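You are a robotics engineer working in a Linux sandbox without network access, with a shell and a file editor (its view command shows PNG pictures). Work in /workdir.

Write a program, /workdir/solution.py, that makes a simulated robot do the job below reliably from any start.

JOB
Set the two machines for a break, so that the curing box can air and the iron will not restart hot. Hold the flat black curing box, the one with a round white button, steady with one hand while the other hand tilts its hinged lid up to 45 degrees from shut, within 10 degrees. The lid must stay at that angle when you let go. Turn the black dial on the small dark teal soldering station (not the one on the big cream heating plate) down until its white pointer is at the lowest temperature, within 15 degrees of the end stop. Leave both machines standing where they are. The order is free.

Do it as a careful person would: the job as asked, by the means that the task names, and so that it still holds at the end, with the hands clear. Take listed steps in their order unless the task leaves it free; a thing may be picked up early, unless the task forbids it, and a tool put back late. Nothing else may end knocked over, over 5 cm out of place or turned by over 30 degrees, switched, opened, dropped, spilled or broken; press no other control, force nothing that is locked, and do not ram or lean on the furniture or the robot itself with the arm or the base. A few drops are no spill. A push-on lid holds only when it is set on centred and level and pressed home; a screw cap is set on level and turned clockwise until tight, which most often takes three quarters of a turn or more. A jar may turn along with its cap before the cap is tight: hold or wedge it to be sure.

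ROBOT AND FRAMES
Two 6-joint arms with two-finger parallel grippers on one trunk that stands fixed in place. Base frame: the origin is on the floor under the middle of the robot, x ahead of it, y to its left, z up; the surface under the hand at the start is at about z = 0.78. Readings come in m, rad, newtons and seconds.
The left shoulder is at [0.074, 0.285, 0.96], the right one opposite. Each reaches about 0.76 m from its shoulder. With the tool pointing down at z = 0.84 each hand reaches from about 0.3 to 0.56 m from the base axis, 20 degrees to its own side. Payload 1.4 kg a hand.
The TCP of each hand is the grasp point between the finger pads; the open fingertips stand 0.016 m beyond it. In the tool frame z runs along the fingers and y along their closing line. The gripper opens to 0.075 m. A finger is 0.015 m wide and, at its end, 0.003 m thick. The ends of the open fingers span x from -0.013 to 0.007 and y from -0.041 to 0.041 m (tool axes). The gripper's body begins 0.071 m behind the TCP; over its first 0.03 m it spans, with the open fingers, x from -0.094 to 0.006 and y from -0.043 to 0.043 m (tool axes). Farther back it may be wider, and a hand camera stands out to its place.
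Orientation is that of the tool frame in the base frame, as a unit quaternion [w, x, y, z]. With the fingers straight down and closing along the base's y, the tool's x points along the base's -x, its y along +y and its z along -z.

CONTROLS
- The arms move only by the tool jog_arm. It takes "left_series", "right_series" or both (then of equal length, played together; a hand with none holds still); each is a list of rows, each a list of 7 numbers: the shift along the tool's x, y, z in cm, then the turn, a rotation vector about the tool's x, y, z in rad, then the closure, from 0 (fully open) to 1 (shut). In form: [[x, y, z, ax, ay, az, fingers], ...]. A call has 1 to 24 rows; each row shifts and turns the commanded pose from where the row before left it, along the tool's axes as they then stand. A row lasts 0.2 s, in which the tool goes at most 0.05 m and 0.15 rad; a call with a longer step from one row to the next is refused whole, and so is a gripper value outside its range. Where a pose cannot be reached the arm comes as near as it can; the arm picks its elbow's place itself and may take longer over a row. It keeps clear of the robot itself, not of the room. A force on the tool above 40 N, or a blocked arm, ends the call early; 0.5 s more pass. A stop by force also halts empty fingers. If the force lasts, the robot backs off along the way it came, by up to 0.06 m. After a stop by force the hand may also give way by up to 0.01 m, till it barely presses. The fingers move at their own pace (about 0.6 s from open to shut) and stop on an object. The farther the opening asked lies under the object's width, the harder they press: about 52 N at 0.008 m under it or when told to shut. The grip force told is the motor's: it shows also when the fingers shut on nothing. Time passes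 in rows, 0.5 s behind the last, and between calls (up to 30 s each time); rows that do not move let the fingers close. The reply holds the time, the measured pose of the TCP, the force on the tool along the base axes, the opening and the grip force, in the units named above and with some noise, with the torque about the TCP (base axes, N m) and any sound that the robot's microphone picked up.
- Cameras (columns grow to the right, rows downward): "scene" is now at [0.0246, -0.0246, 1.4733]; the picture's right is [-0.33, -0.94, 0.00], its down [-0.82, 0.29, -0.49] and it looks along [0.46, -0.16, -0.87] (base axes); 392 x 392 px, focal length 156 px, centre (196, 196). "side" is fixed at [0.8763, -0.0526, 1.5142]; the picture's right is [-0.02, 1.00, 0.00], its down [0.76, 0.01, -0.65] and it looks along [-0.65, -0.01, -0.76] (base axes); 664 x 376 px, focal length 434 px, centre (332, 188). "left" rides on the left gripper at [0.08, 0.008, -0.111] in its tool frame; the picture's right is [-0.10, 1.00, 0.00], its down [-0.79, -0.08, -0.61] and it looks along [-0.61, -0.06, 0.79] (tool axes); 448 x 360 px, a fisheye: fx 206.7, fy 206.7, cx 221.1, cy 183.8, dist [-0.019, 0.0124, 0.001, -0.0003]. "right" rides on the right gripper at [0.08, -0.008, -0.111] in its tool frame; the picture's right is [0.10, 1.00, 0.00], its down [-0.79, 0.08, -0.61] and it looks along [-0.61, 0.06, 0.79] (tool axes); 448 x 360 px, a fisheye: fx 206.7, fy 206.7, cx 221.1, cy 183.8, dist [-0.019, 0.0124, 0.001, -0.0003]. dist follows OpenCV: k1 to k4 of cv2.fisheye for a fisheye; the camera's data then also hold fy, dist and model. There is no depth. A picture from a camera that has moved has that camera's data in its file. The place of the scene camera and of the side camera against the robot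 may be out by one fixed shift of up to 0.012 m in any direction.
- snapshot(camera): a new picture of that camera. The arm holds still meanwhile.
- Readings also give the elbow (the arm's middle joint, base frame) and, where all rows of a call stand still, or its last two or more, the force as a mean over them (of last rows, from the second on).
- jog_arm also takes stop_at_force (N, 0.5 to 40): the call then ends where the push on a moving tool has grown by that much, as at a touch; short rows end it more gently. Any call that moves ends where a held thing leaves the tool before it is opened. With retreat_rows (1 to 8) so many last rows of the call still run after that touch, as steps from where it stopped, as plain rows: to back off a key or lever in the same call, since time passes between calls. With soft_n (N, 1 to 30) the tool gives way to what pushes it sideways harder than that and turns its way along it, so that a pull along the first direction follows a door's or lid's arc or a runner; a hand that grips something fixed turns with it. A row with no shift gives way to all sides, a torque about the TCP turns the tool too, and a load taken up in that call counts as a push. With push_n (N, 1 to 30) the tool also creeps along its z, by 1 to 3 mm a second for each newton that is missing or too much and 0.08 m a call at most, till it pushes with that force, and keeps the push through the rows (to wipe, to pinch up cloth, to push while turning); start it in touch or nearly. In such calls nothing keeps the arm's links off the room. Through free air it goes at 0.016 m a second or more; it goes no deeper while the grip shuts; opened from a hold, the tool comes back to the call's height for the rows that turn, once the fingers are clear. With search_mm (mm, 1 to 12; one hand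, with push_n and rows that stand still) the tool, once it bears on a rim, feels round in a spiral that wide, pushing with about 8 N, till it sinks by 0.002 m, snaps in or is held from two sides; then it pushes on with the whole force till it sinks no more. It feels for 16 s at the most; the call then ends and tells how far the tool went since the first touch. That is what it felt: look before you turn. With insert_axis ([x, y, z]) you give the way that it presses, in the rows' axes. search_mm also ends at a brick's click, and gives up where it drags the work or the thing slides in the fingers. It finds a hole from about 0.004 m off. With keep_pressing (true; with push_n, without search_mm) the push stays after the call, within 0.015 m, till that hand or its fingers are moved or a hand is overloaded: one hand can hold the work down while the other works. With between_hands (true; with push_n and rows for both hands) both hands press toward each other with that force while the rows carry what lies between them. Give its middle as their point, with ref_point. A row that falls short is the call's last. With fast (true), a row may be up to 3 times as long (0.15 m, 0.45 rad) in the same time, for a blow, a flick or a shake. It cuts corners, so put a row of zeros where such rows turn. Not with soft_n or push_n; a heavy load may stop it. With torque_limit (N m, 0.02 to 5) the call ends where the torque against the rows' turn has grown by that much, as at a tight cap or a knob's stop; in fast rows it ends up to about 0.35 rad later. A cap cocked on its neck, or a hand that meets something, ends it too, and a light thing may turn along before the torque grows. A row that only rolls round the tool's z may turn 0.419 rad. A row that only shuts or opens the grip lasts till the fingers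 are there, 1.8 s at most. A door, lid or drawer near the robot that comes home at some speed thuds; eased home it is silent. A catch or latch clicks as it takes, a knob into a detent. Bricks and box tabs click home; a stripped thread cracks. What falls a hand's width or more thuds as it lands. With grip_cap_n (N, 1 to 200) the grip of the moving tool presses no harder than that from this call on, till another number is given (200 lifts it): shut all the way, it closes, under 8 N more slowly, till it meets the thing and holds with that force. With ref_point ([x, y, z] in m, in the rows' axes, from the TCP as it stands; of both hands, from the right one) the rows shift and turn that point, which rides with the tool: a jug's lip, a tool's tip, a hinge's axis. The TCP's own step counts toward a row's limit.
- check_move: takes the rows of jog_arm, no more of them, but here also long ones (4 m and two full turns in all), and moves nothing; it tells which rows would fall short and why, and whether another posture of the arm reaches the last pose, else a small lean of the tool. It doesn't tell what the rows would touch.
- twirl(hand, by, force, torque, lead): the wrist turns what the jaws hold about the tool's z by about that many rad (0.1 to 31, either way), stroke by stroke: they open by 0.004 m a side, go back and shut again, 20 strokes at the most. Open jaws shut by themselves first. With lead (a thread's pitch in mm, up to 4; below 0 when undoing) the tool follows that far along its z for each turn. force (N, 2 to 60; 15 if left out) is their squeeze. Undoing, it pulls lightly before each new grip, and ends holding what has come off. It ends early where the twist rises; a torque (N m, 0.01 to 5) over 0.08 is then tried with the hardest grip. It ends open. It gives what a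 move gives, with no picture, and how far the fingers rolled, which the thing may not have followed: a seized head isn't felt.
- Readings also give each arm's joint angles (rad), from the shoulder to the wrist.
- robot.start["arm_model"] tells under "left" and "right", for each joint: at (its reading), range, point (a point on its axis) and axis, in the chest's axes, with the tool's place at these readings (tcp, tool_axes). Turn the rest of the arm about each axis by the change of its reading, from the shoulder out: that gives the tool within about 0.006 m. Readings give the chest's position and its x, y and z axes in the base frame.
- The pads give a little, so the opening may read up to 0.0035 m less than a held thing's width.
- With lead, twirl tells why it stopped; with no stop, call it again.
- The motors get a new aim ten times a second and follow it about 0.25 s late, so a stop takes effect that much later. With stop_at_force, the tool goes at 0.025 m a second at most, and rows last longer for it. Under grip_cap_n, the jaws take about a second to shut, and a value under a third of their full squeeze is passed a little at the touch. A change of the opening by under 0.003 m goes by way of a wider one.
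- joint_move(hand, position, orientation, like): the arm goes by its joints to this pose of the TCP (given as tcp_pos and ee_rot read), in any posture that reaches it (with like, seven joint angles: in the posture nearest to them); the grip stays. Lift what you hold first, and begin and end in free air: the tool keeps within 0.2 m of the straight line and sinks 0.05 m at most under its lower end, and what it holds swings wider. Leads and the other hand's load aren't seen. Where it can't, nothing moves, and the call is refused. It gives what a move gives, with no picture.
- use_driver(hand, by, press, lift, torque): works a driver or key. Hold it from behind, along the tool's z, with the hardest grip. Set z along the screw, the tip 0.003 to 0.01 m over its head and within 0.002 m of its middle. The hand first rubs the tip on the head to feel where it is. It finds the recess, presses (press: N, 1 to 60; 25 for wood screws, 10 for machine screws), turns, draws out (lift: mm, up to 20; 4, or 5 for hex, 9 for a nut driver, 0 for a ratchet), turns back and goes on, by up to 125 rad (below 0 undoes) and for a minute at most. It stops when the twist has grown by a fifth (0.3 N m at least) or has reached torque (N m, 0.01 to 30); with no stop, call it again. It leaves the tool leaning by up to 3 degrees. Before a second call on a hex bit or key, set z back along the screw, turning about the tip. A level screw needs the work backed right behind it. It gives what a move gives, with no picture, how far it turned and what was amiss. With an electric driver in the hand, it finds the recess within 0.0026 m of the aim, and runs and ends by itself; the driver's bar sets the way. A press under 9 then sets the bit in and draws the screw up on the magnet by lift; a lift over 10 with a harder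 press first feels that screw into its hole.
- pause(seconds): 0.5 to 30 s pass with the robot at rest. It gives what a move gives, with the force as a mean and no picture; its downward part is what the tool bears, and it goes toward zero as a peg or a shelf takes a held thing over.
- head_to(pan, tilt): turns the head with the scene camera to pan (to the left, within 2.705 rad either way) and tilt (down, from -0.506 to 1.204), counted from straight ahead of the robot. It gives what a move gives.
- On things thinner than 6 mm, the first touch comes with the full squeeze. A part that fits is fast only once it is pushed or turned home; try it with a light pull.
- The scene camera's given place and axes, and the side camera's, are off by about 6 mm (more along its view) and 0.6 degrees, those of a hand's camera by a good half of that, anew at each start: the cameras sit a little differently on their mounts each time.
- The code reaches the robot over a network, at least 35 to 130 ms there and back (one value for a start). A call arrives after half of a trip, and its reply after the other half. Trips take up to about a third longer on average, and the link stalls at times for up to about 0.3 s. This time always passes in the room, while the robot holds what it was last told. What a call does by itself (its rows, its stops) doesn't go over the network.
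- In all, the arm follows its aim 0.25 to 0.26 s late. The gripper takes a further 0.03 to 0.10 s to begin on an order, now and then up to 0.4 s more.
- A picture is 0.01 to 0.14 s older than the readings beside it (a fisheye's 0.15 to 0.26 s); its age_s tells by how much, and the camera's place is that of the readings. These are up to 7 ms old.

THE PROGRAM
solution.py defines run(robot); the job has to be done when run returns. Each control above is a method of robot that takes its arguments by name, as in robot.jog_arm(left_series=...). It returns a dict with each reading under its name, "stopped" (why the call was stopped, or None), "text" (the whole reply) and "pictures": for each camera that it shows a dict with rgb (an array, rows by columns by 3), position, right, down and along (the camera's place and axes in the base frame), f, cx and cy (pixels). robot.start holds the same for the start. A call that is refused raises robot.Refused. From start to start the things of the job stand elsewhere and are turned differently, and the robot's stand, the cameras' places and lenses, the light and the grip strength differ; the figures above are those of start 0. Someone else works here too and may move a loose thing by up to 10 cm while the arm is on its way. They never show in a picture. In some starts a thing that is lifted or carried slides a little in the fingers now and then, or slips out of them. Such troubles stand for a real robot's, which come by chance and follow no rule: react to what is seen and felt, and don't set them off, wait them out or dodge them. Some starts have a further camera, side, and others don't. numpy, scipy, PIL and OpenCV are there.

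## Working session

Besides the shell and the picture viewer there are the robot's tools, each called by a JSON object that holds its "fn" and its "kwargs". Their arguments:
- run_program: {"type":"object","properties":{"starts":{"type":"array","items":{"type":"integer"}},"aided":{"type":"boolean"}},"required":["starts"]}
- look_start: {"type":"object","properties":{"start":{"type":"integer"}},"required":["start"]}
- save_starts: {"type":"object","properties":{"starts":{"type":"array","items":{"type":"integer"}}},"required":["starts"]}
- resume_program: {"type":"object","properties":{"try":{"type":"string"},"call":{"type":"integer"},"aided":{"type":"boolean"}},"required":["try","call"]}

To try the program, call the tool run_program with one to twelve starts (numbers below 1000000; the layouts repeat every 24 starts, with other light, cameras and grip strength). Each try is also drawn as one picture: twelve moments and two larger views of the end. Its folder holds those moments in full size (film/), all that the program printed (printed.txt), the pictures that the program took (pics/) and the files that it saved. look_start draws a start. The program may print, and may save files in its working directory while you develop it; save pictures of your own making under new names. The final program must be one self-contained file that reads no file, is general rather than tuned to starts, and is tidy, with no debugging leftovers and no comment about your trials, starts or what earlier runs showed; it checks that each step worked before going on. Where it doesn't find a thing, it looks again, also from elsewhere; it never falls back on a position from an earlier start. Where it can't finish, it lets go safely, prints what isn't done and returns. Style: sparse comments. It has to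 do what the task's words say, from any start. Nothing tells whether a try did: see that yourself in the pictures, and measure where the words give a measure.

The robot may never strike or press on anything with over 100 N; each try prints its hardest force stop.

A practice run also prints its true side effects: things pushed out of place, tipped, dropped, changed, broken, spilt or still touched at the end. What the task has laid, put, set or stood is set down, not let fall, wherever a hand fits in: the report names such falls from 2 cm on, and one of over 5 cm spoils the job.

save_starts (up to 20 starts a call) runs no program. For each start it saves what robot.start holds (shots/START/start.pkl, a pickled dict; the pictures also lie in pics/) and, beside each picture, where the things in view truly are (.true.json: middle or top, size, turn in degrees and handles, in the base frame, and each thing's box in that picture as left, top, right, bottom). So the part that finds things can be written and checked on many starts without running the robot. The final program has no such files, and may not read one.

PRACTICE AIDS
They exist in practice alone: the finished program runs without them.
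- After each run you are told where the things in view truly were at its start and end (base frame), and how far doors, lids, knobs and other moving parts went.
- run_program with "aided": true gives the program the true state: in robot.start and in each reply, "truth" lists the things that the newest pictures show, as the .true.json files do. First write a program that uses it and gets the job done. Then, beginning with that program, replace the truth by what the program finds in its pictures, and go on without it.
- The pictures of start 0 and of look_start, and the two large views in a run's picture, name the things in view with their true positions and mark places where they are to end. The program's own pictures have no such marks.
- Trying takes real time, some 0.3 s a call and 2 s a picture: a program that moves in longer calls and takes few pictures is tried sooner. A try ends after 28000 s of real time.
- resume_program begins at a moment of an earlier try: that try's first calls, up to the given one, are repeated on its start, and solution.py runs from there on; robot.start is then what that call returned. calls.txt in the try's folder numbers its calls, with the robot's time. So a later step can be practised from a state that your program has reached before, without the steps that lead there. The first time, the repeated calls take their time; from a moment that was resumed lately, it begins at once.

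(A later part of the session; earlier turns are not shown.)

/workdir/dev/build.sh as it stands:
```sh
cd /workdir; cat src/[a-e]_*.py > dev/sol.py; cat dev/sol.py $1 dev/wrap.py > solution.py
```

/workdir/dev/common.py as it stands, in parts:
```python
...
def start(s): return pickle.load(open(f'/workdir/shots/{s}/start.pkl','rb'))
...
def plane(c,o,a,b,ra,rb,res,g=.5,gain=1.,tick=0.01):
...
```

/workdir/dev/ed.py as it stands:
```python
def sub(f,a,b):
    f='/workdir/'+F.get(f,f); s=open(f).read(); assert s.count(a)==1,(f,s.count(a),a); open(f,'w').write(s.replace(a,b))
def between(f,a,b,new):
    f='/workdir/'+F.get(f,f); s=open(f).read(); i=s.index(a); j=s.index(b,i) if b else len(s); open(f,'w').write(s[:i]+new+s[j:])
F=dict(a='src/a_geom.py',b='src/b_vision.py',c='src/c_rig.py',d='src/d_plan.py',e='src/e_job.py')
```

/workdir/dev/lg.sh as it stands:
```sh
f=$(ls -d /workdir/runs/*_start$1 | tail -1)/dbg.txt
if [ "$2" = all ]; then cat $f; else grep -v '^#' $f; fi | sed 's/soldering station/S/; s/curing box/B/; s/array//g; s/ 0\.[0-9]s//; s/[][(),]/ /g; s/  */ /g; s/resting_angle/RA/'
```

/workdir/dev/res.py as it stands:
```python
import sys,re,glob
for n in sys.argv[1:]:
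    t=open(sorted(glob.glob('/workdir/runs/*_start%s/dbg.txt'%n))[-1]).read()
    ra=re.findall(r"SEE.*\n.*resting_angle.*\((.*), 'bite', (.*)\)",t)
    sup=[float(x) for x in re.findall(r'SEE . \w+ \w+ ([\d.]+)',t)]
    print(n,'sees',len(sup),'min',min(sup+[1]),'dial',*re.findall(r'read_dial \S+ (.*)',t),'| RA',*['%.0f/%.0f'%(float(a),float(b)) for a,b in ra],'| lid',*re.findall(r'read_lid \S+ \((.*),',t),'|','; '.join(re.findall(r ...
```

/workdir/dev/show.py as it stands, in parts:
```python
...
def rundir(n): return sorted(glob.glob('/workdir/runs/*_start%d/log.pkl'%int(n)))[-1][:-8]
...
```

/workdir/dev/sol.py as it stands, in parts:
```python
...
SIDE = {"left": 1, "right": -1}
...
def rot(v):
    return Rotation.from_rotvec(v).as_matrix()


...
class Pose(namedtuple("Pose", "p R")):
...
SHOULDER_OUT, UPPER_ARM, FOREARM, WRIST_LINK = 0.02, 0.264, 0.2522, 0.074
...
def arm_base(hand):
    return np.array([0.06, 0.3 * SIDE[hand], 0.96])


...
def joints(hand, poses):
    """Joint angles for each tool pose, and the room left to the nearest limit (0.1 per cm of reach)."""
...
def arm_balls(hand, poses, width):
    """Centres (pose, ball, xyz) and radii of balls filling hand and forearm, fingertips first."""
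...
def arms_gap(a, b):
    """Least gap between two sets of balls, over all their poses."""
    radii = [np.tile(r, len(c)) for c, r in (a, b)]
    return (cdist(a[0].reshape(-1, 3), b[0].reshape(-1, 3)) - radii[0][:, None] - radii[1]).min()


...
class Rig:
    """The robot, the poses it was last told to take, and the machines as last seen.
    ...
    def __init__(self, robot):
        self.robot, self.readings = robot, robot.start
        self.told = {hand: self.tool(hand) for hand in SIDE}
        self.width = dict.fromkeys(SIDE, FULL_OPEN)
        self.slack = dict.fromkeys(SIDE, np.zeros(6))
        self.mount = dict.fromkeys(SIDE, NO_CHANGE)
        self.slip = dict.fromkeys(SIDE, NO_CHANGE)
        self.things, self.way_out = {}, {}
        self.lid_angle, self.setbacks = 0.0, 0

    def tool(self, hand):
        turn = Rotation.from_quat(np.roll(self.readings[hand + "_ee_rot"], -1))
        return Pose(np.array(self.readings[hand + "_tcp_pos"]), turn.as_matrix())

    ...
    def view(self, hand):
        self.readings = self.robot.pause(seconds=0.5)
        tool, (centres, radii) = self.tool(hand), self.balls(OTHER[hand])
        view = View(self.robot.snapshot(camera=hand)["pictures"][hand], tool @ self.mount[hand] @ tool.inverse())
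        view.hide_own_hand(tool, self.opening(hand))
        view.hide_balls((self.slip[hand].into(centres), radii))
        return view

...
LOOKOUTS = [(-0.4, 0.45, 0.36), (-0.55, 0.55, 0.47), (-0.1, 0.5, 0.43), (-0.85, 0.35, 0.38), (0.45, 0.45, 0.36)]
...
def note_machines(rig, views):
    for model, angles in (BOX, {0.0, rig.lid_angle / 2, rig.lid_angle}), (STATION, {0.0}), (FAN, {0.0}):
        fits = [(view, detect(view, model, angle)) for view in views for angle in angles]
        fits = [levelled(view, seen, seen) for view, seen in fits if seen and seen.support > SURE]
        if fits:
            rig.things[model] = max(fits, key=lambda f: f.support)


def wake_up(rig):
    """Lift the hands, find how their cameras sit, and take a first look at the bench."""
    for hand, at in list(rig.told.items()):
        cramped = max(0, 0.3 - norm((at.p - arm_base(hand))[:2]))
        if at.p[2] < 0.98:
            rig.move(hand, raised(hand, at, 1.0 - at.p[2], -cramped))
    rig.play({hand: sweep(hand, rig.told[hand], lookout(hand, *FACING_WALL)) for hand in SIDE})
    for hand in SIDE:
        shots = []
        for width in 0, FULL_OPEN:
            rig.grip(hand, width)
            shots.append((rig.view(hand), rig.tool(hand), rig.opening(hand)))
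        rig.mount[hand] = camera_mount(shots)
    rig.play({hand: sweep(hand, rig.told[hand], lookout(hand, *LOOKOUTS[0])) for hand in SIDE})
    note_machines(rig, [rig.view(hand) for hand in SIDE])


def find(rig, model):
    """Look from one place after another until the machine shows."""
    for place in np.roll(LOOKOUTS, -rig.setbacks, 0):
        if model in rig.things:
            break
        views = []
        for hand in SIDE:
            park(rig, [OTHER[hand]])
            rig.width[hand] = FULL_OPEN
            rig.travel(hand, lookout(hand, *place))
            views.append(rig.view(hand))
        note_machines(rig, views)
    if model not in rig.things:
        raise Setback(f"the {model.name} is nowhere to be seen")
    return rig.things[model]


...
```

```bash
cd /workdir/dev && python - <<'E'
from ed import *
sub('c','''        self.lid_angle, self.setbacks = 0.0, 0
''','''        self.awake, self.lid_angle, self.setbacks = False, 0.0, 0
''')
sub('c','''    note_machines(rig, [rig.view(hand) for hand in SIDE])

''','''    note_machines(rig, [rig.view(hand) for hand in SIDE])
    rig.awake = True

''')
sub('c','''    for place in np.roll(LOOKOUTS''','''    if not rig.awake:
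        wake_up(rig)
    for place in np.roll(LOOKOUTS''')
sub('e','''    wake_up(rig)
''','')
E
bash build.sh
```

```text
(no output)
```

{"fn": "run_program", "kwargs": {"starts": [50,61,30,31,32,33]}}

```text
start 50: the program ran to its end; ended at 546 s after 291 calls; force stops 0; side effects: none; picture: runs/013_start50/film.png
truly, at the start (base frame, m): UV curing box middle [0.414, -0.142, 0.795], turned -30.0 degrees; curing box lid middle [0.399, -0.134, 0.815], turned to -0.0 degrees (shut 0.0, open 100.0); temperature dial middle [0.614, 0.083, 0.839], turned to 70.0 degrees (shut 0.0, open 240.0); small black phone middle [0.361, 0.037, 0.784], turned -86.0 degrees; soldering iron middle [0.321, 0.153, 0.795], turned -101.0 degrees; wide rubber offcut middle [0.39, 0.096, 0.785], turned 0.0 degrees; flat file middle [0.412, 0.098, 0.789], turned -83.0 degrees; tin heat shield middle [0.392, 0.173, 0.788], turned -90.0 degrees; heating plate dial middle [0.355, -0.365, 0.836], turned to 0.0 degrees (shut 0.0, open 240.0); red precision screwdriver middle [0.448, 0.093, 0.793], turned -97.0 degrees; tweezers arm middle [0.411, 0.173, 0.793], turned to -0.0 degrees (shut 0.0, open 5.0); curing box button middle [0.459, -0.189, 0.811], slid to -0.0 (shut 0.0, open 0.002); paper warranty label middle [0.464, 0.024, 0.783], its own corners [[0.446, 0.036, 0.784], [0.464, 0.001, 0.78], [0.482, 0.011, 0.781], [0.463, 0.046, 0.784]], 100% lying open; curved tweezers middle [0.413, 0.182, 0.792], turned -55.0 degrees; small lithium cell middle [0.441, 0.169, 0.79], turned -140.0 degrees; red soldering pad middle [0.372, 0.22, 0.785], turned -92.0 degrees
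truly, at the end (base frame, m): UV curing box middle [0.415, -0.141, 0.795], turned -30.0 degrees; curing box lid middle [0.399, -0.133, 0.815], turned to -0.0 degrees (shut 0.0, open 100.0); temperature dial middle [0.614, 0.083, 0.839], turned to 1.1 degrees (shut 0.0, open 240.0); heating plate dial middle [0.355, -0.365, 0.836], turned to 0.0 degrees (shut 0.0, open 240.0); blue phone mainboard middle [0.325, 0.27, 0.79], turned -73.0 degrees; red soldering pad middle [0.372, 0.22, 0.785], turned -92.0 degrees; silicone work mat middle [0.415, 0.234, 0.784], turned -92.0 degrees; tweezers arm middle [0.411, 0.173, 0.793], turned to -0.0 degrees (shut 0.0, open 5.0); tin heat shield middle [0.392, 0.173, 0.788], turned -90.0 degrees; curved tweezers middle [0.413, 0.182, 0.792], turned -55.0 degrees; curing box button middle [0.46, -0.189, 0.811], slid to -0.0 (shut 0.0, open 0.002); white earbud middle [0.47, 0.269, 0.791], turned -102.0 degrees; scorched rubber block middle [0.409, 0.345, 0.787], turned 0.0 degrees; soldering iron middle [0.321, 0.153, 0.795], turned -101.0 degrees; opened neckband module middle [0.478, 0.216, 0.791], turned -57.0 degrees; small lithium cell middle [0.441, 0.169, 0.79], turned -140.0 degrees
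truly, parts that move: curing box lid turns from 0 (shut) to 100 (open) degrees: -0 at the start, -0 to -0 on the way, -0 at the end; temperature dial turns from 0 (shut) to 240 (open) degrees: 70 at the start, 1.1 to 70 on the way, 1.1 at the end; heating plate dial turns from 0 (shut) to 240 (open) degrees: 0 at the start, 0 to 0 on the way, 0 at the end; tweezers arm turns from 0 (shut) to 5 (open) degrees: -0 at the start, -0 to -0 on the way, -0 at the end; curing box button slides from 0 (shut) to 2 (open) mm: -0 at the start, -0 to -0 on the way, -0 at the end; right mat lid turns from 0 (shut) to 130 (open) degrees: -0 at the start, -0 to -0 on the way, -0 at the end; soldering station switch turns from -12 (shut) to 12 (open) degrees: -12 at the start, -12 to -12 on the way, -12 at the end; middle mat lid turns from 0 (shut) to 130 (open) degrees: -0 at the start, -0 to -0 on the way, -0 at the end
Not done: tilting the lid, because a move ended early (left hand out of reach, approached as far as the arm can).

start 61: the simulator could not run this start; take another

start 30: the program ran to its end; ended at 144 s after 103 calls; force stops 0; side effects: none; picture: runs/013_start30/film.png
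truly, at the start (base frame, m): UV curing box middle [0.534, -0.103, 0.799], turned -170.0 degrees; curing box lid middle [0.551, -0.099, 0.819], turned to -0.0 degrees (shut 0.0, open 100.0); temperature dial middle [0.614, 0.033, 0.839], turned to 70.0 degrees (shut 0.0, open 240.0); soldering iron middle [0.321, 0.103, 0.795], turned -101.0 degrees; small black phone middle [0.361, -0.013, 0.784], turned -86.0 degrees; wide rubber offcut middle [0.39, 0.046, 0.785], turned 0.0 degrees; tin heat shield middle [0.392, 0.123, 0.788], turned -90.0 degrees; flat file middle [0.412, 0.048, 0.789], turned -83.0 degrees; tweezers arm middle [0.411, 0.123, 0.793], turned to -0.0 degrees (shut 0.0, open 5.0); curved tweezers middle [0.413, 0.132, 0.792], turned -55.0 degrees; red soldering pad middle [0.372, 0.17, 0.785], turned -92.0 degrees; heating plate dial middle [0.355, -0.415, 0.836], turned to 0.0 degrees (shut 0.0, open 240.0); red precision screwdriver middle [0.448, 0.043, 0.793], turned -97.0 degrees; blue phone mainboard middle [0.325, 0.22, 0.79], turned -73.0 degrees; small lithium cell middle [0.441, 0.119, 0.79], turned -140.0 degrees; silicone work mat middle [0.414, 0.184, 0.784], turned -92.0 degrees
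truly, at the end (base frame, m): UV curing box middle [0.534, -0.103, 0.799], turned -171.0 degrees; curing box lid middle [0.554, -0.114, 0.853], turned to 46.9 degrees (shut 0.0, open 100.0); temperature dial middle [0.614, 0.033, 0.839], turned to -0.0 degrees (shut 0.0, open 240.0); blue phone mainboard middle [0.325, 0.22, 0.79], turned -73.0 degrees; scorched rubber block middle [0.409, 0.295, 0.787], turned 0.0 degrees; red soldering pad middle [0.372, 0.17, 0.785], turned -92.0 degrees; long rubber block middle [0.417, 0.325, 0.787], turned 0.0 degrees; heating plate dial middle [0.355, -0.415, 0.836], turned to 0.0 degrees (shut 0.0, open 240.0); silicone work mat middle [0.414, 0.184, 0.784], turned -92.0 degrees; white earbud middle [0.47, 0.219, 0.791], turned -102.0 degrees; charging board middle [0.353, 0.364, 0.781], turned -28.0 degrees; plastic pry stick middle [0.477, 0.193, 0.79], turned -28.0 degrees; tweezers arm middle [0.411, 0.123, 0.793], turned to -0.0 degrees (shut 0.0, open 5.0); tin heat shield middle [0.392, 0.123, 0.788], turned -90.0 degrees; curved tweezers middle [0.413, 0.132, 0.792], turned -55.0 degrees; opened neckband module middle [0.478, 0.166, 0.791], turned -57.0 degrees
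truly, parts that move: curing box lid turns from 0 (shut) to 100 (open) degrees: -0 at the start, -0 to 47 on the way, 46.9 at the end; temperature dial turns from 0 (shut) to 240 (open) degrees: 70 at the start, -0 to 70 on the way, -0 at the end; tweezers arm turns from 0 (shut) to 5 (open) degrees: -0 at the start, -0 to -0 on the way, -0 at the end; heating plate dial turns from 0 (shut) to 240 (open) degrees: 0 at the start, 0 to 0 on the way, 0 at the end; curing box button slides from 0 (shut) to 2 (open) mm: -0 at the start, -0 to -0 on the way, -0 at the end; soldering station switch turns from -12 (shut) to 12 (open) degrees: -12 at the start, -12 to -12 on the way, -12 at the end; right mat lid turns from 0 (shut) to 130 (open) degrees: -0 at the start, -0 to -0 on the way, -0 at the end; middle mat lid turns from 0 (shut) to 130 (open) degrees: -0 at the start, -0 to -0 on the way, -0 at the end

start 31: the program ran to its end; ended at 145 s after 106 calls; force stops 0; side effects: none; picture: runs/013_start31/film.png
truly, at the start (base frame, m): UV curing box middle [0.489, -0.019, 0.799], turned -106.0 degrees; curing box lid middle [0.493, -0.002, 0.819], turned to -0.0 degrees (shut 0.0, open 100.0); temperature dial middle [0.564, 0.133, 0.839], turned to 70.0 degrees (shut 0.0, open 240.0); soldering iron middle [0.271, 0.203, 0.795], turned -101.0 degrees; small black phone middle [0.311, 0.087, 0.784], turned -86.0 degrees; wide rubber offcut middle [0.34, 0.146, 0.785], turned 0.0 degrees; flat file middle [0.362, 0.148, 0.789], turned -83.0 degrees; heating plate dial middle [0.305, -0.315, 0.836], turned to 0.0 degrees (shut 0.0, open 240.0); tin heat shield middle [0.342, 0.223, 0.788], turned -90.0 degrees; red precision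 screwdriver middle [0.398, 0.143, 0.793], turned -97.0 degrees; tweezers arm middle [0.362, 0.223, 0.793], turned to -0.0 degrees (shut 0.0, open 5.0); curved tweezers middle [0.363, 0.232, 0.792], turned -55.0 degrees; paper warranty label middle [0.414, 0.074, 0.783], its own corners [[0.396, 0.087, 0.784], [0.414, 0.051, 0.78], [0.432, 0.061, 0.781], [0.413, 0.096, 0.784]], 100% lying open; small lithium cell middle [0.391, 0.219, 0.79], turned -140.0 degrees; spare part pack middle [0.431, 0.095, 0.782], turned 0.0 degrees; red soldering pad middle [0.322, 0.27, 0.785], turned -92.0 degrees
truly, at the end (base frame, m): UV curing box middle [0.49, -0.02, 0.799], turned -108.0 degrees; curing box lid middle [0.509, -0.007, 0.853], turned to 47.5 degrees (shut 0.0, open 100.0); temperature dial middle [0.563, 0.133, 0.839], turned to 0.0 degrees (shut 0.0, open 240.0); heating plate dial middle [0.305, -0.315, 0.836], turned to 0.0 degrees (shut 0.0, open 240.0); tweezers arm middle [0.362, 0.223, 0.793], turned to -0.0 degrees (shut 0.0, open 5.0); curved tweezers middle [0.363, 0.232, 0.792], turned -55.0 degrees; tin heat shield middle [0.342, 0.223, 0.788], turned -90.0 degrees; small lithium cell middle [0.391, 0.219, 0.79], turned -140.0 degrees; heating plate switch middle [0.308, -0.382, 0.827], turned to -12.0 degrees (shut -12.0, open 12.0); screen heating plate middle [0.4, -0.34, 0.806], turned -90.0 degrees; opened neckband module middle [0.428, 0.266, 0.791], turned -57.0 degrees; red soldering pad middle [0.322, 0.27, 0.785], turned -92.0 degrees; silicone work mat middle [0.365, 0.284, 0.784], turned -92.0 degrees; plastic pry stick middle [0.427, 0.293, 0.79], turned -28.0 degrees; white earbud middle [0.42, 0.319, 0.791], turned -102.0 degrees;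 charging port middle [0.414, 0.202, 0.785], turned -124.0 degrees
truly, parts that move: curing box lid turns from 0 (shut) to 100 (open) degrees: -0 at the start, -0 to 47.6 on the way, 47.5 at the end; temperature dial turns from 0 (shut) to 240 (open) degrees: 70 at the start, -0 to 70 on the way, 0 at the end; heating plate dial turns from 0 (shut) to 240 (open) degrees: 0 at the start, 0 to 0 on the way, 0 at the end; tweezers arm turns from 0 (shut) to 5 (open) degrees: -0 at the start, -0 to -0 on the way, -0 at the end; fan rotor turns from 0 (shut) to 360 (open) degrees: -0 at the start, -0 to -0 on the way, -0 at the end; curing box button slides from 0 (shut) to 2 (open) mm: -0 at the start, -0 to -0 on the way, -0 at the end; right mat lid turns from 0 (shut) to 130 (open) degrees: -0 at the start, -0 to -0 on the way, -0 at the end; middle mat lid turns from 0 (shut) to 130 (open) degrees: -0 at the start, -0 to -0 on the way, -0 at the end

start 32: the program ran to its end; ended at 146 s after 97 calls; force stops 0; side effects: none; picture: runs/013_start32/film.png
truly, at the start (base frame, m): UV curing box middle [0.544, -0.07, 0.799], turned -98.0 degrees; curing box lid middle [0.545, -0.052, 0.819], turned to -0.0 degrees (shut 0.0, open 100.0); temperature dial middle [0.614, 0.083, 0.839], turned to 70.0 degrees (shut 0.0, open 240.0); soldering iron middle [0.321, 0.153, 0.795], turned -101.0 degrees; heating plate dial middle [0.355, -0.365, 0.836], turned to 0.0 degrees (shut 0.0, open 240.0); small black phone middle [0.361, 0.037, 0.784], turned -86.0 degrees; wide rubber offcut middle [0.39, 0.096, 0.785], turned 0.0 degrees; flat file middle [0.412, 0.098, 0.789], turned -83.0 degrees; tin heat shield middle [0.392, 0.173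, 0.788], turned -90.0 degrees; tweezers arm middle [0.411, 0.173, 0.793], turned to -0.0 degrees (shut 0.0, open 5.0); curved tweezers middle [0.413, 0.182, 0.792], turned -55.0 degrees; red precision screwdriver middle [0.448, 0.093, 0.793], turned -97.0 degrees; red soldering pad middle [0.372, 0.22, 0.785], turned -92.0 degrees; heating plate switch middle [0.357, -0.432, 0.827], turned to -12.0 degrees (shut -12.0, open 12.0); small lithium cell middle [0.441, 0.169, 0.79], turned -140.0 degrees; paper warranty label middle [0.462, 0.023, 0.783], its own corners [[0.444, 0.036, 0.784], [0.462, 0.0, 0.78], [0.48, 0.01, 0.781], [0.462, 0.045, 0.784]], 100% lying open
truly, at the end (base frame, m): UV curing box middle [0.545, -0.07, 0.799], turned -99.0 degrees; curing box lid middle [0.562, -0.055, 0.853], turned to 47.4 degrees (shut 0.0, open 100.0); temperature dial middle [0.614, 0.083, 0.839], turned to 0.0 degrees (shut 0.0, open 240.0); heating plate dial middle [0.355, -0.365, 0.836], turned to 0.0 degrees (shut 0.0, open 240.0); blue phone mainboard middle [0.325, 0.27, 0.79], turned -73.0 degrees; red soldering pad middle [0.372, 0.22, 0.785], turned -92.0 degrees; tweezers arm middle [0.411, 0.173, 0.793], turned to -0.0 degrees (shut 0.0, open 5.0); silicone work mat middle [0.415, 0.234, 0.784], turned -92.0 degrees; tin heat shield middle [0.392, 0.173, 0.788], turned -90.0 degrees; curved tweezers middle [0.413, 0.182, 0.792], turned -55.0 degrees; soldering iron middle [0.321, 0.153, 0.795], turned -101.0 degrees; scorched rubber block middle [0.409, 0.345, 0.787], turned 0.0 degrees; white earbud middle [0.47, 0.269, 0.791], turned -102.0 degrees; opened neckband module middle [0.478, 0.216, 0.791], turned -57.0 degrees; small lithium cell middle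 [0.441, 0.169, 0.79], turned -140.0 degrees; plastic pry stick middle [0.477, 0.243, 0.79], turned -28.0 degrees
truly, parts that move: curing box lid turns from 0 (shut) to 100 (open) degrees: -0 at the start, -0 to 47.5 on the way, 47.4 at the end; temperature dial turns from 0 (shut) to 240 (open) degrees: 70 at the start, -0 to 70 on the way, 0 at the end; heating plate dial turns from 0 (shut) to 240 (open) degrees: 0 at the start, 0 to 0 on the way, 0 at the end; tweezers arm turns from 0 (shut) to 5 (open) degrees: -0 at the start, -0 to -0 on the way, -0 at the end; heating plate switch turns from -12 (shut) to 12 (open) degrees: -12 at the start, -12 to -12 on the way, -12 at the end; curing box button slides from 0 (shut) to 2 (open) mm: -0 at the start, -0 to -0 on the way, -0 at the end; soldering station switch turns from -12 (shut) to 12 (open) degrees: -12 at the start, -12 to -12 on the way, -12 at the end; right mat lid turns from 0 (shut) to 130 (open) degrees: -0 at the start, -0 to -0 on the way, -0 at the end

start 33: the program ran to its end; ended at 142 s after 97 calls; force stops 0; side effects: none; picture: runs/013_start33/film.png
truly, at the start (base frame, m): UV curing box middle [0.483, -0.002, 0.799], turned -171.0 degrees; curing box lid middle [0.5, 0.002, 0.819], turned to -0.0 degrees (shut 0.0, open 100.0); temperature dial middle [0.564, 0.133, 0.839], turned to 70.0 degrees (shut 0.0, open 240.0); soldering iron middle [0.271, 0.203, 0.795], turned -101.0 degrees; wide rubber offcut middle [0.34, 0.146, 0.785], turned 0.0 degrees; flat file middle [0.362, 0.148, 0.789], turned -83.0 degrees; small black phone middle [0.311, 0.087, 0.784], turned -86.0 degrees; tin heat shield middle [0.342, 0.223, 0.788], turned -90.0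 degrees; tweezers arm middle [0.361, 0.223, 0.793], turned to -0.0 degrees (shut 0.0, open 5.0); red precision screwdriver middle [0.398, 0.143, 0.793], turned -97.0 degrees; curved tweezers middle [0.363, 0.232, 0.792], turned -55.0 degrees; small lithium cell middle [0.391, 0.219, 0.79], turned -140.0 degrees; curing box button middle [0.418, 0.006, 0.814], slid to -0.0 (shut 0.0, open 0.002); red soldering pad middle [0.322, 0.27, 0.785], turned -92.0 degrees; charging port middle [0.414, 0.202, 0.785], turned -124.0 degrees; SIM card holder middle [0.422, 0.193, 0.784], turned -102.0 degrees
truly, at the end (base frame, m): UV curing box middle [0.483, -0.001, 0.799], turned -170.0 degrees; curing box lid middle [0.502, -0.012, 0.854], turned to 46.9 degrees (shut 0.0, open 100.0); temperature dial middle [0.564, 0.133, 0.839], turned to -0.0 degrees (shut 0.0, open 240.0); heating plate dial middle [0.305, -0.315, 0.836], turned to 0.0 degrees (shut 0.0, open 240.0); tweezers arm middle [0.361, 0.223, 0.793], turned to -0.0 degrees (shut 0.0, open 5.0); curved tweezers middle [0.363, 0.232, 0.792], turned -55.0 degrees; heating plate switch middle [0.308, -0.382, 0.827], turned to -12.0 degrees (shut -12.0, open 12.0); screen heating plate middle [0.4, -0.34, 0.806], turned -90.0 degrees; tin heat shield middle [0.342, 0.223, 0.788], turned -90.0 degrees; small lithium cell middle [0.391, 0.219, 0.79], turned -140.0 degrees; red soldering pad middle [0.322, 0.27, 0.785], turned -92.0 degrees; opened neckband module middle [0.428, 0.266, 0.791], turned -57.0 degrees; silicone work mat middle [0.364, 0.284, 0.784], turned -92.0 degrees; earpiece speaker middle [0.407, 0.306, 0.789], turned -66.0 degrees; plastic pry stick middle [0.427, 0.293, 0.79], turned -28.0 degrees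; white earbud middle [0.42, 0.319, 0.791], turned -102.0 degrees
truly, parts that move: curing box lid turns from 0 (shut) to 100 (open) degrees: -0 at the start, -0 to 47 on the way, 46.9 at the end; temperature dial turns from 0 (shut) to 240 (open) degrees: 70 at the start, -0 to 70 on the way, -0 at the end; tweezers arm turns from 0 (shut) to 5 (open) degrees: -0 at the start, -0 to -0 on the way, -0 at the end; curing box button slides from 0 (shut) to 2 (open) mm: -0 at the start, -0 to -0 on the way, -0 at the end; fan rotor turns from 0 (shut) to 360 (open) degrees: -0 at the start, -0 to -0 on the way, -0 at the end; fume fan switch turns from -12 (shut) to 12 (open) degrees: -12 at the start, -12 to -12 on the way, -12 at the end; heating plate dial turns from 0 (shut) to 240 (open) degrees: 0 at the start, 0 to 0 on the way, 0 at the end; right mat lid turns from 0 (shut) to 130 (open) degrees: -0 at the start, -0 to -0 on the way, -0 at the end
```

```bash
cd /workdir/dev && python res.py 50 30 31 32 33; bash lg.sh 50 all | awk '/plan_lid/{f=1} f' | head -60 | cut -c1-170
```

```text
50 sees 37 min 0.53 dial 71.1 -0.9 | RA | lid -0.2 -1.2 -0.8 0.3 -1.5 -0.1 -0.3 | a move ended early (left hand out of reach, approached as far as the arm can); a move ended early (left hand out of reach, approached as far as the arm can); a move ended early (left hand out of reach, approached as far as the arm can); a move ended early (left hand out of reach, approached as far as the arm can); a move ended early (left hand out of reach, approached as far as the arm can); a move ended early (left hand out of reach, approached as far as the arm can); a move ended early (left hand out of reach, approached as far as the arm can)
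30 sees 19 min 0.52 dial 81.0 -2.9 | RA -7/9 11/8 32/9 40/8 45/8 47/8 | lid -0.6 48.3 | 
31 sees 20 min 0.61 dial 72.5 0.9 | RA -5/11 13/11 34/18 43/18 48/18 | lid 2.2 49.6 | 
32 sees 18 min 0.5 dial 72.0 0.3 | RA -6/11 10/10 31/12 44/13 46/13 | lid 2.0 47.9 | 
33 sees 18 min 0.58 dial 73.1 2.7 | RA -8/7 13/9 34/10 43/10 46/10 | lid -0.2 48.5 | 
 plan_lid 8.8s 'right' 2.347 0.578 0.495 0.065 0.013 0.265 0.937 1.565 -0.009 
#72 t=113.5 l n=1 0.354 -0.071 0.953 err -1.5 1.8 -0.7 0. 0.1 -0.1 F -5.0 6.7 -2.5 w 0.0003 
#73 t=114.6 r n=1 0.357 -0.255 1.03 err 1.1 0.6 0.5 -0.2 -0.3 0.2 F -0.3 0.6 0.4 w 0.0 
#74 t=117.6 l n=12 0.357 0.255 1.03 err -1.3 1.7 -0.1 0.4 0.4 -0. F 1.4 -2.0 0.2 w 0.0003 
 staging_pose 0. 0. 0.025 
#75 t=120.7 r n=11 0.48 -0.183 0.886 err -1.7 -0.8 3.5 -0.4 -0. -0. F -7.4 0.1 -1.4 w 0.0 
 #77 SEE r B 0.60 0.407 -0.138 0.815 d -9. 17.9 2.1 0.7 6.6 -0.2 ang 0.0 tcp 72.8 2.1 70.2 
#78 t=123.8 r n=5 0.476 -0.162 0.851 err 0.4 -3.2 3.6 -0.3 -0.7 -0. F -7.7 -1.1 0.5 w 0.0 
 #80 SEE r B 0.54 0.409 -0.137 0.818 d 2.5 0.9 2.7 0.2 -0. -0.1 ang 0.0 tcp 62.4 16.2 33.1 
#81 t=126.2 r n=2 0.475 -0.163 0.835 err 1.4 -1.9 3.7 -0.4 -0.9 0.2 F -8.6 -1.5 0.4 w 0.0 
 #83 SEE r B 0.54 0.411 -0.138 0.819 d 1.8 -1.1 1. 0.2 -0.4 -0.5 ang 0.0 tcp 61.3 17.8 14.1 
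#84 t=128.4 r n=1 0.48 -0.166 0.851 err -4. -0.2 -9.4 -0.6 1.5 0.3 F -2.7 1.2 -1.8 w 0.0 
#85 t=129.1 r n=1 0.482 -0.168 0.849 err -2. 2. -6.9 0. 1.1 0.6 F 4.4 0.4 -0.5 w 0.0 
 #87 SEE r B 0.54 0.412 -0.14 0.818 d 0.6 -1.1 -0.7 -0.3 0.2 0.1 ang 0.0 tcp 63.3 19. 20.1 
#88 t=131.5 r n=2 0.478 -0.17 0.829 err -0.4 2.3 2.3 0.2 -0.2 0.2 F 4.6 0.9 0.5 w 0.0 
#89 t=133.7 r n=8 0.477 -0.177 0.806 err 1.4 7.5 22.4 2.2 -0.9 -0.5 F 2.4 1.1 5.4 w 0.0 
 staging_pose -0.025 0. 0.025 
SETBACK a move ended early left hand out of reach approached as far as the arm can 
#90 t=138.2 l n=20 0.287 -0.156 0.877 err 0. 0. 0. 0. 0. 0. F -1.1 5.0 1.8 w 0.0003 
#91 t=139.1 r n=2 0.478 -0.17 0.826 err 0.2 1.7 3.5 0.2 -0.4 0.1 F -4.0 0.5 0.8 w 0.0 
#92 t=140.4 r n=3 0.478 -0.17 0.866 err -1.9 0.7 -6.2 -0.1 1.2 0.1 F -5.5 -0.6 -1.7 w 0.0 
 staging_pose 0. 0. 0.025 
#93 t=141.6 r n=2 0.478 -0.17 0.891 err -2. 0.4 -8. -0. 1.4 0.2 F -0.7 -0.8 -2.0 w 0.0 
#94 t=145.8 l n=18 0.357 0.255 1.03 err 1.3 -0.4 -4. 1.4 0.6 -0.5 F -1.0 -0.2 -2.4 w 0.0003 
#95 t=148.5 r n=11 0.357 -0.255 1.03 err 1.5 -0.6 0.6 0.2 0.1 0.3 F 4.3 0.2 3.0 w 0.0 
#96 t=150.8 l n=8 0.461 0.054 1.03 err 0.4 0.7 1.7 0.9 -0.2 0.2 F 1.8 -2.1 2.3 w 0.0751 
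#99 t=154.1 l n=8 0.357 0.255 1.03 err 3.6 -2.1 1.5 1.1 0.1 -0.3 F 4.5 -0.9 3.1 w 0.0751 
#100 t=156.2 r n=8 0.461 -0.054 1.03 err -2.7 -1.4 0.5 -0.2 0. -0.2 F -7.8 -5.7 -4.7 w 0.0748 
 detect 1.7s 'B' 0.417 -0.152 0.805 -32 0.67 
 detect 1.7s 'B' 0.675 -0.392 0.81 103 0.43 
 detect 'S' 0.623 0.073 0.834 -92 0.72 
 detect 'S' 0.605 0.073 0.805 -91 0.52 
 detect 'fume fan' 0.573 -0.251 0.791 -93 0.69 
 detect 'fume fan' 0.643 0.016 0.797 -157 0.26 
#103 t=164.4 r n=8 0.357 -0.255 1.03 err 2.9 0.7 0.3 0. -0.5 0.2 F 4.1 2.3 2.8 w 0.0748 
#104 t=167.6 l n=13 0.4 -0.089 0.953 err 2.8 3.5 -0.2 0.5 -0.4 0.6 F -7.3 6.9 -3.4 w 0.0751 
#105 t=168.3 l n=1 0.4 -0.089 0.953 err 2.3 3. -0.1 0.4 -0.4 0.4 F -5.8 4.8 -2.7 w 0.0751 
 #107 SEE l B 0.71 0.416 -0.155 0.814 d -1.9 1.3 1. -1.5 -0.2 -0.7 ang -1.2 tcp -42.9 44.1 127.9 
 inspect 'fume' 0.576 -0.257 -91 0.65 'sold' 0.621 0.073 -93 0.72 'curi' 0.416 -0.154 -33 0.71 
 read_lid -1.2 0.71 
 plan_lid 8.9s 'right' 2.363 0.611 0.627 0.064 0.008 0.24 0.922 1.57 -0.009 
#108 t=184.3 l n=1 0.4 -0.089 0.953 err 2.1 2.8 0.3 0.5 -0.3 0.2 F 0.4 -0.4 1.0 w 0.0 
#109 t=185.4 r n=1 0.357 -0.255 1.03 err 0.1 0.2 0. -0.1 -0.3 0.2 F 1.7 0.0 1.7 w 0.0001 
#110 t=188.6 l n=13 0.357 0.255 1.03 err 1.7 -0.3 0.8 0.8 0.5 -0.4 F 2.5 0.1 1.2 w 0.0 
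 staging_pose 0. 0. 0.025 
#111 t=191.4 r n=10 0.477 -0.186 0.885 err -3.2 -0.6 3.3 -0.7 -0.2 -0.2 F -4.7 -0.1 0.3 w 0.0001 
 #113 SEE r B 0.59 0.408 -0.137 0.816 d -8.2 16.8 2.7 0.7 6.3 -0.1 ang 0.0 tcp 70. -3. 68.8 
#114 t=194.3 r n=5 0.475 -0.166 0.852 err 0.2 -4.1 3.6 -0.6 -0.7 0.1 F 1.3 -1.4 1.3 w 0.0001 
 #116 SEE r B 0.57 0.411 -0.137 0.82 d 2.6 -0. 3.9 0.6 -0.3 -0.3 ang 0.0 tcp 62.3 11.9 31.7 
#117 t=196.7 r n=2 0.475 -0.169 0.84 err 0.4 -1.6 4.7 -0.5 -0.8 0.6 F -1.1 0.9 1.1 w 0.0001 
 #119 SEE r B 0.56 0.412 -0.139 0.819 d 1.7 -1.2 -0.4 -0.3 0.2 -0.1 ang 0.0 tcp 61.3 12.6 21.4 
#120 t=199.1 r n=2 0.473 -0.171 0.823 err -1.1 0.2 7.7 0.2 -0.3 0.2 F -11.1 0.9 1.4 w 0.0001 
#121 t=201.3 r n=8 0.474 -0.178 0.8 err -1.8 7.7 30.2 2.4 0.1 -0.9 F -1.8 -0.9 9.5 w 0.0001 
 staging_pose -0.025 0. 0.025 
SETBACK a move ended early left hand out of reach approached as far as the arm can 
#122 t=205.9 l n=20 0.297 -0.161 0.87 err 0. 0. 0. 0. 0. 0. F -1.3 5.0 1.0 w 0.0 
#123 t=206.9 r n=2 0.473 -0.171 0.82 err -0.7 1.6 10.7 0.3 0.1 -0. F 2.3 -0.4 3.1 w 0.0001 
#124 t=208.0 r n=3 0.473 -0.171 0.86 err -2.2 0.1 -6.6 0.1 0.9 -0.1 F 9.4 0.4 -1.7 w 0.0001 
 staging_pose 0. 0. 0.025 
#125 t=209.2 r n=2 0.473 -0.171 0.885 err -2.8 -0. -8.2 0.1 1.3 -0.1 F -0.8 -0.1 -2.4 w 0.0001 
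```

```bash
cd /workdir/dev && python - <<'E'
from show import *
L=[x for x in pickle.load(open(rundir(50)+'/log.pkl','rb')) if x[2] is not None]
n,kw,r=L[90]; print(r['text'])
print([ (k,v) for k,v in r.items() if 'reach' in k])
L=[x for x in pickle.load(open(rundir(37)+'/log.pkl','rb')) if x[2] is not None]
print(L[0][2]['text'][:900]); print(L[1][2]['text'][:900])
E
ls ../runs/013_start50/film
```

```text
time: 138.2
left_tcp_pos: [0.287, -0.1558, 0.8774]
left_ee_rot: [0.37, 0.714, 0.533, 0.264]
left_contact_force: [-1.1, 5.0, 1.8]
left_moment: [-0.09, 0.02, -0.01]
left_grip_width: 0.0003
left_grip_force: 0.2
left_joint angles: [1.386, 0.75, 0.0, 1.536, 0.276, 2.363, -0.721]
left_elbow: [0.0982, 0.1028, 1.1525]
left hand out of reach, approached as far as the arm can: row 18 (row 18: the arm would meet the other arm; short by 0.01 m and 0.0 rad)
right_tcp_pos: [0.4784, -0.1693, 0.8286]
right_ee_rot: [0.086, -0.556, 0.774, 0.29]
right_contact_force: [-1.1, 1.3, 6.3]
right_moment: [0.03, -0.17, 0.07]
right_grip_width: 0.0
right_grip_force: 43.6
right_joint angles: [0.162, 0.951, 0.0, 1.079, 1.232, 0.967, -1.122]
right_elbow: [0.292, -0.2609, 1.1122]
left joints allow a turn about the tool's z of: [0.873, 0.0]
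chest position: [-0.0, -0.0001, 0.96]
chest axes: [[1.0, 0.0, 0.0001], [0.0, 1.0, 0.0], [-0.0001, 0.0, 1.0]]
head pan, tilt: [-0.325, 0.934]
[('left hand out of reach, approached as far as the arm can', 'row 18 (row 18: the arm would meet the other arm; short by 0.01 m and 0.0 rad)')]
time: 0.0
left_tcp_pos: [0.2434, 0.3128, 0.8752]
left_ee_rot: [0.335, 0.124, 0.933, 0.052]
left_contact_force: [0.3, 0.1, 0.2]
left_moment: [0.01, 0.0, 0.01]
left_grip_width: 0.0751
left_grip_force: 0.0
left_joint angles: [0.007, -0.901, 0.0, 2.857, 0.494, 1.59, -0.264]
left_elbow: [-0.1244, 0.3007, 1.1233]
right_tcp_pos: [0.2465, -0.314, 0.8777]
right_ee_rot: [0.339, -0.125, 0.931, -0.054]
right_contact_force: [0.3, 0.5, -0.1]
right_moment: [0.01, 0.0, 0.0]
right_grip_width: 0.0749
right_grip_force: 0.1
right_joint angles: [0.007, -0.895, 0.0, 2.852, 0.482, 1.59, -0.267]
right_elbow: [-0.1268, -0.3019, 1.1261]
chest position: [-0.0017, -0.008, 0.96]
chest axes: [[1.0, -0.0008, 0.0024], [0.0008, 1.0, 0.0091], [-0.0024, -0.0091, 1.0]]
head pan, tilt: [0.602, 0.927]
time: 0.8
left_tcp_pos: [0.243, 0.3132, 0.8753]
left_ee_rot: [0.335, 0.124, 0.933, 0.052]
left_contact_force: [0.0, 0.3, 0.4]
left_moment: [0.02, 0.01, -0.02]
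left_grip_width: 0.0751
left_grip_force: 0.0
left_joint angles: [0.009, -0.901, 0.0, 2.857, 0.494, 1.59, -0.264]
left_elbow: [-0.1254, 0.3043, 1.1258]
left hand out of reach, approached as far as the arm can: row 1 (row 1: the arm would meet the robot's body; short by 0.025 m and 0.0 rad)
right_tcp_pos: [0.2455, -0.3132, 0.8775]
right_ee_rot: [0.339, -0.126, 0.931, -0.054]
right_contact_force: [-0.1, -0.3, -1.1]
right_moment: [-0.03, -0.04, 0.0]
right_grip_width: 0.0749
right_grip_force: 0.0
right_joint angles: [0.009, -0.895, 0.0, 2.852, 0.485, 1.59, -0.267]
right_elbow: [-0.1268, -0.3019, 1.1261]
right hand out of reach, approached as far as the arm can: row 1 (row 1: the arm would meet the robot's body; short by 0.022 m and 0.0 
00_0s.png
01_28s.png
02_52s.png
03_78s.png
04_113s.png
05_146s.png
06_184s.png
07_231s.png
08_296s.png
09_382s.png
10_450s.png
11_546s.png
```

```bash
cd /workdir/dev && python - <<'E'
from show import *
L=[x for x in pickle.load(open(rundir(50)+'/log.pkl','rb')) if x[2] is not None]
class R: start=L[0][2]
g=Rig(R); told=dict(g.told)
for k,(n,kw,r) in enumerate(L):
    if n!='jog_arm': continue
    g.readings=r; P={}
    for h in SIDE:
        P[h]=[]
        for row in kw.get(h+'_series',[]):
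            told[h]=told[h]@Pose(np.array(row[:3])/100,rot(row[3:6])); P[h].append(told[h])
    bad=[v for kk,v in r.items() if 'out of reach' in kk]
    if bad:
        print(k,bad)
        o=arm_balls('right',[g.tool('right')],0)
        q=joints('right',[g.tool('right')])[0][0]
        sh=arm_base('right')+rot(Z*q[0])@X*.02; el=sh+rot(Z*q[0])@rot(Y*q[1])@Z*UPPER_ARM
        up=(np.linspace(sh,el,8)[None],np.zeros(8)); base=(np.linspace(arm_base('right'),arm_base('right')-Z*.07,3)[None],np.zeros(3))
        if k<130:
          print(el,r['right_elbow'])
          for i,p in list(enumerate(P['left']))[12:]:
            b=arm_balls('left',[p],0); D=cdist(b[0][0],up[0][0])-b[1][:,None]; j=np.unravel_index(D.argmin(),D.shape)
            print(i+1,p.p,'gap',round(arms_gap(b,o)*1000),'upper',round(D.min()*1000),j,b[0][0][j[0]],'base',round(1000*arms_gap(b,base)),'minx',(b[0][0][:,0]-b[1]).min().round(3))
        told['left']=g.tool('left')
E
python plantest.py 2
```

```text
90 ['row 18 (row 18: the arm would meet the other arm; short by 0.01 m and 0.0 rad)']
[ 0.292 -0.262  1.113] [0.292, -0.2609, 1.1122]
13 [ 0.349 -0.065  0.91 ] gap 63 upper 105 (np.int64(31), np.int64(6)) [ 0.246 -0.127  1.057] base 232 minx 0.071
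14 [ 0.328 -0.089  0.9  ] gap 67 upper 89 (np.int64(31), np.int64(5)) [ 0.215 -0.147  1.041] base 192 minx 0.063
15 [ 0.305 -0.111  0.891] gap 84 upper 77 (np.int64(31), np.int64(4)) [ 0.181 -0.164  1.024] base 153 minx 0.054
16 [ 0.279 -0.131  0.881] gap 111 upper 69 (np.int64(31), np.int64(3)) [ 0.146 -0.177  1.007] base 117 minx 0.043
17 [ 0.287 -0.147  0.876] gap 101 upper 54 (np.int64(31), np.int64(3)) [ 0.154 -0.193  1.003] base 109 minx 0.047
18 [ 0.294 -0.162  0.871] gap 93 upper 39 (np.int64(31), np.int64(3)) [ 0.162 -0.208  0.998] base 103 minx 0.052
19 [ 0.302 -0.178  0.866] gap 86 upper 27 (np.int64(31), np.int64(3)) [ 0.17  -0.223  0.993] base 99 minx 0.056
20 [ 0.31  -0.194  0.861] gap 77 upper 18 (np.int64(31), np.int64(3)) [ 0.179 -0.239  0.989] base 97 minx 0.061
122 ['row 19 (row 19: the arm would meet the other arm; short by 0.015 m and 0.0 rad)']
[ 0.298 -0.266  1.105] [0.2994, -0.2683, 1.104]
13 [ 0.348 -0.063  0.909] gap 72 upper 114 (np.int64(31), np.int64(6)) [ 0.245 -0.121  1.058] base 236 minx 0.069
14 [ 0.327 -0.087  0.9  ] gap 75 upper 98 (np.int64(31), np.int64(5)) [ 0.214 -0.14   1.042] base 197 minx 0.062
15 [ 0.304 -0.108  0.891] gap 90 upper 87 (np.int64(31), np.int64(4)) [ 0.181 -0.156  1.026] base 160 minx 0.053
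16 [ 0.278 -0.128  0.881] gap 115 upper 78 (np.int64(31), np.int64(3)) [ 0.147 -0.169  1.01 ] base 125 minx 0.042
17 [ 0.286 -0.144  0.876] gap 104 upper 63 (np.int64(31), np.int64(3)) [ 0.155 -0.184  1.006] base 117 minx 0.047
18 [ 0.294 -0.159  0.871] gap 94 upper 47 (np.int64(31), np.int64(3)) [ 0.163 -0.2    1.001] base 110 minx 0.051
19 [ 0.302 -0.175  0.866] gap 86 upper 34 (np.int64(31), np.int64(3)) [ 0.172 -0.215  0.996] base 105 minx 0.056
20 [ 0.31  -0.19   0.861] gap 79 upper 22 (np.int64(31), np.int64(3)) [ 0.18  -0.23   0.991] base 102 minx 0.061
155 ['row 18 (row 18: the arm would meet the other arm; short by 0.003 m and 0.0 rad)']
187 ['row 19 (row 19: the arm would meet the other arm; short by 0.019 m and 0.0 rad)']
219 ['row 18 (row 18: the arm would meet the other arm; short by 0.004 m and 0.0 rad)']
251 ['row 18 (row 18: the arm would meet the other arm; short by 0.007 m and 0.0 rad)']
286 ['row 19 (row 19: the arm would meet the other arm; short by 0.017 m and 0.0 rad)']
2 hold r 104 32 28 (64,10) c0.6 r0.44 lid15 but16 F31 | hook -15 51 89 x-10 c1.5 bite10 tab8 low-24 B29 | gap 44 8s
```

View /workdir/runs/013_start50/film.png

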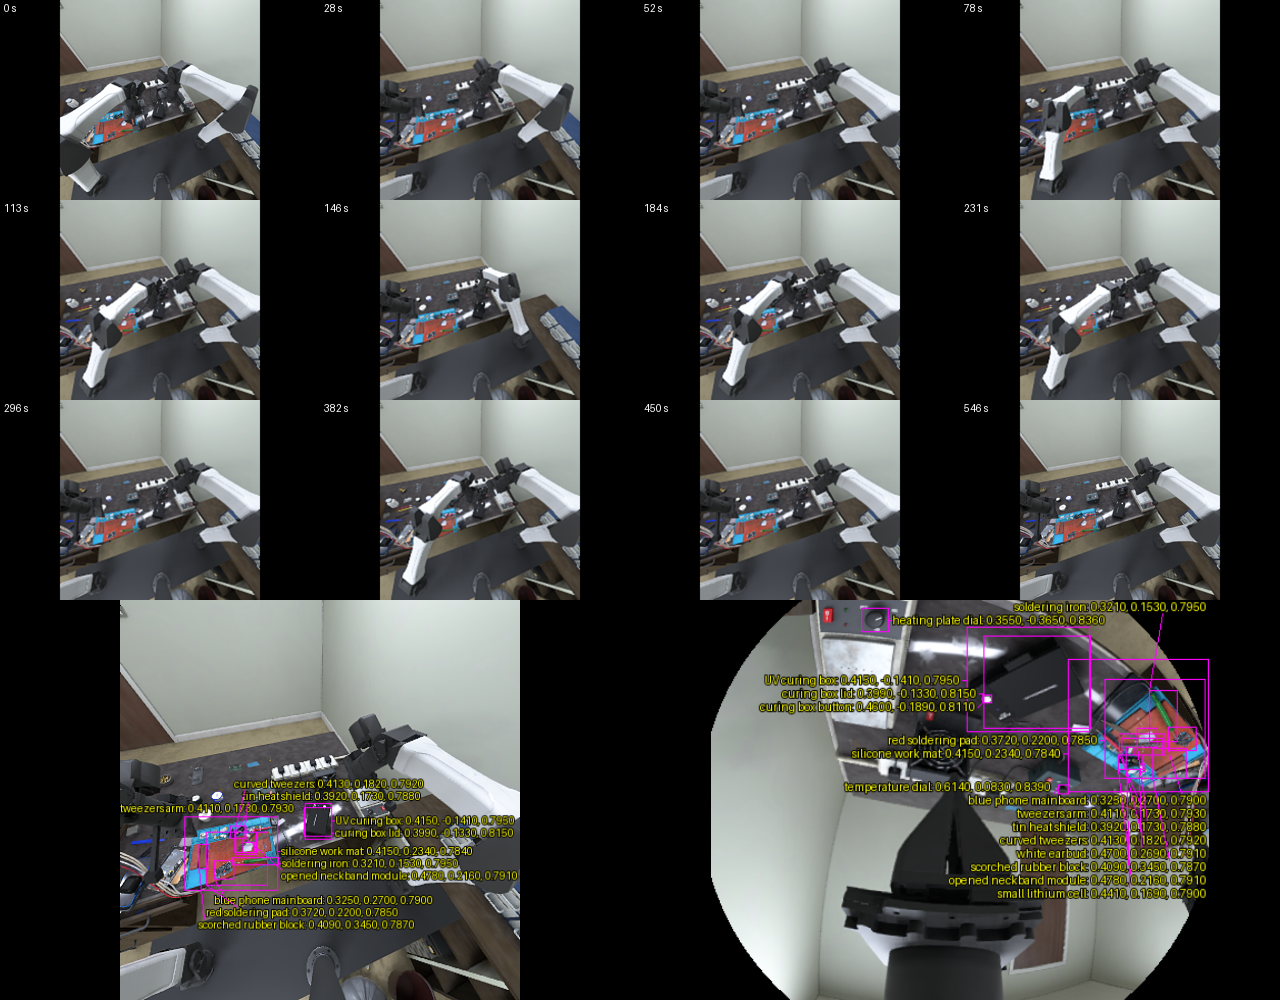

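```bash
cd /workdir/dev && python - <<'E'
from common import *
c=start(21)['pictures'].get('side') or start(0)['pictures']['side']
s=start(0)['pictures']
ims=[plane(cc,(0,0,.893),(0,1,0),(1,0,0),(-.5,.5),(-.25,.25),.001,tick=.01) for cc in (c,s['scene'])]
cv2.imwrite('out/a.png',np.vstack(ims))
E
```

```text
(no output)
```

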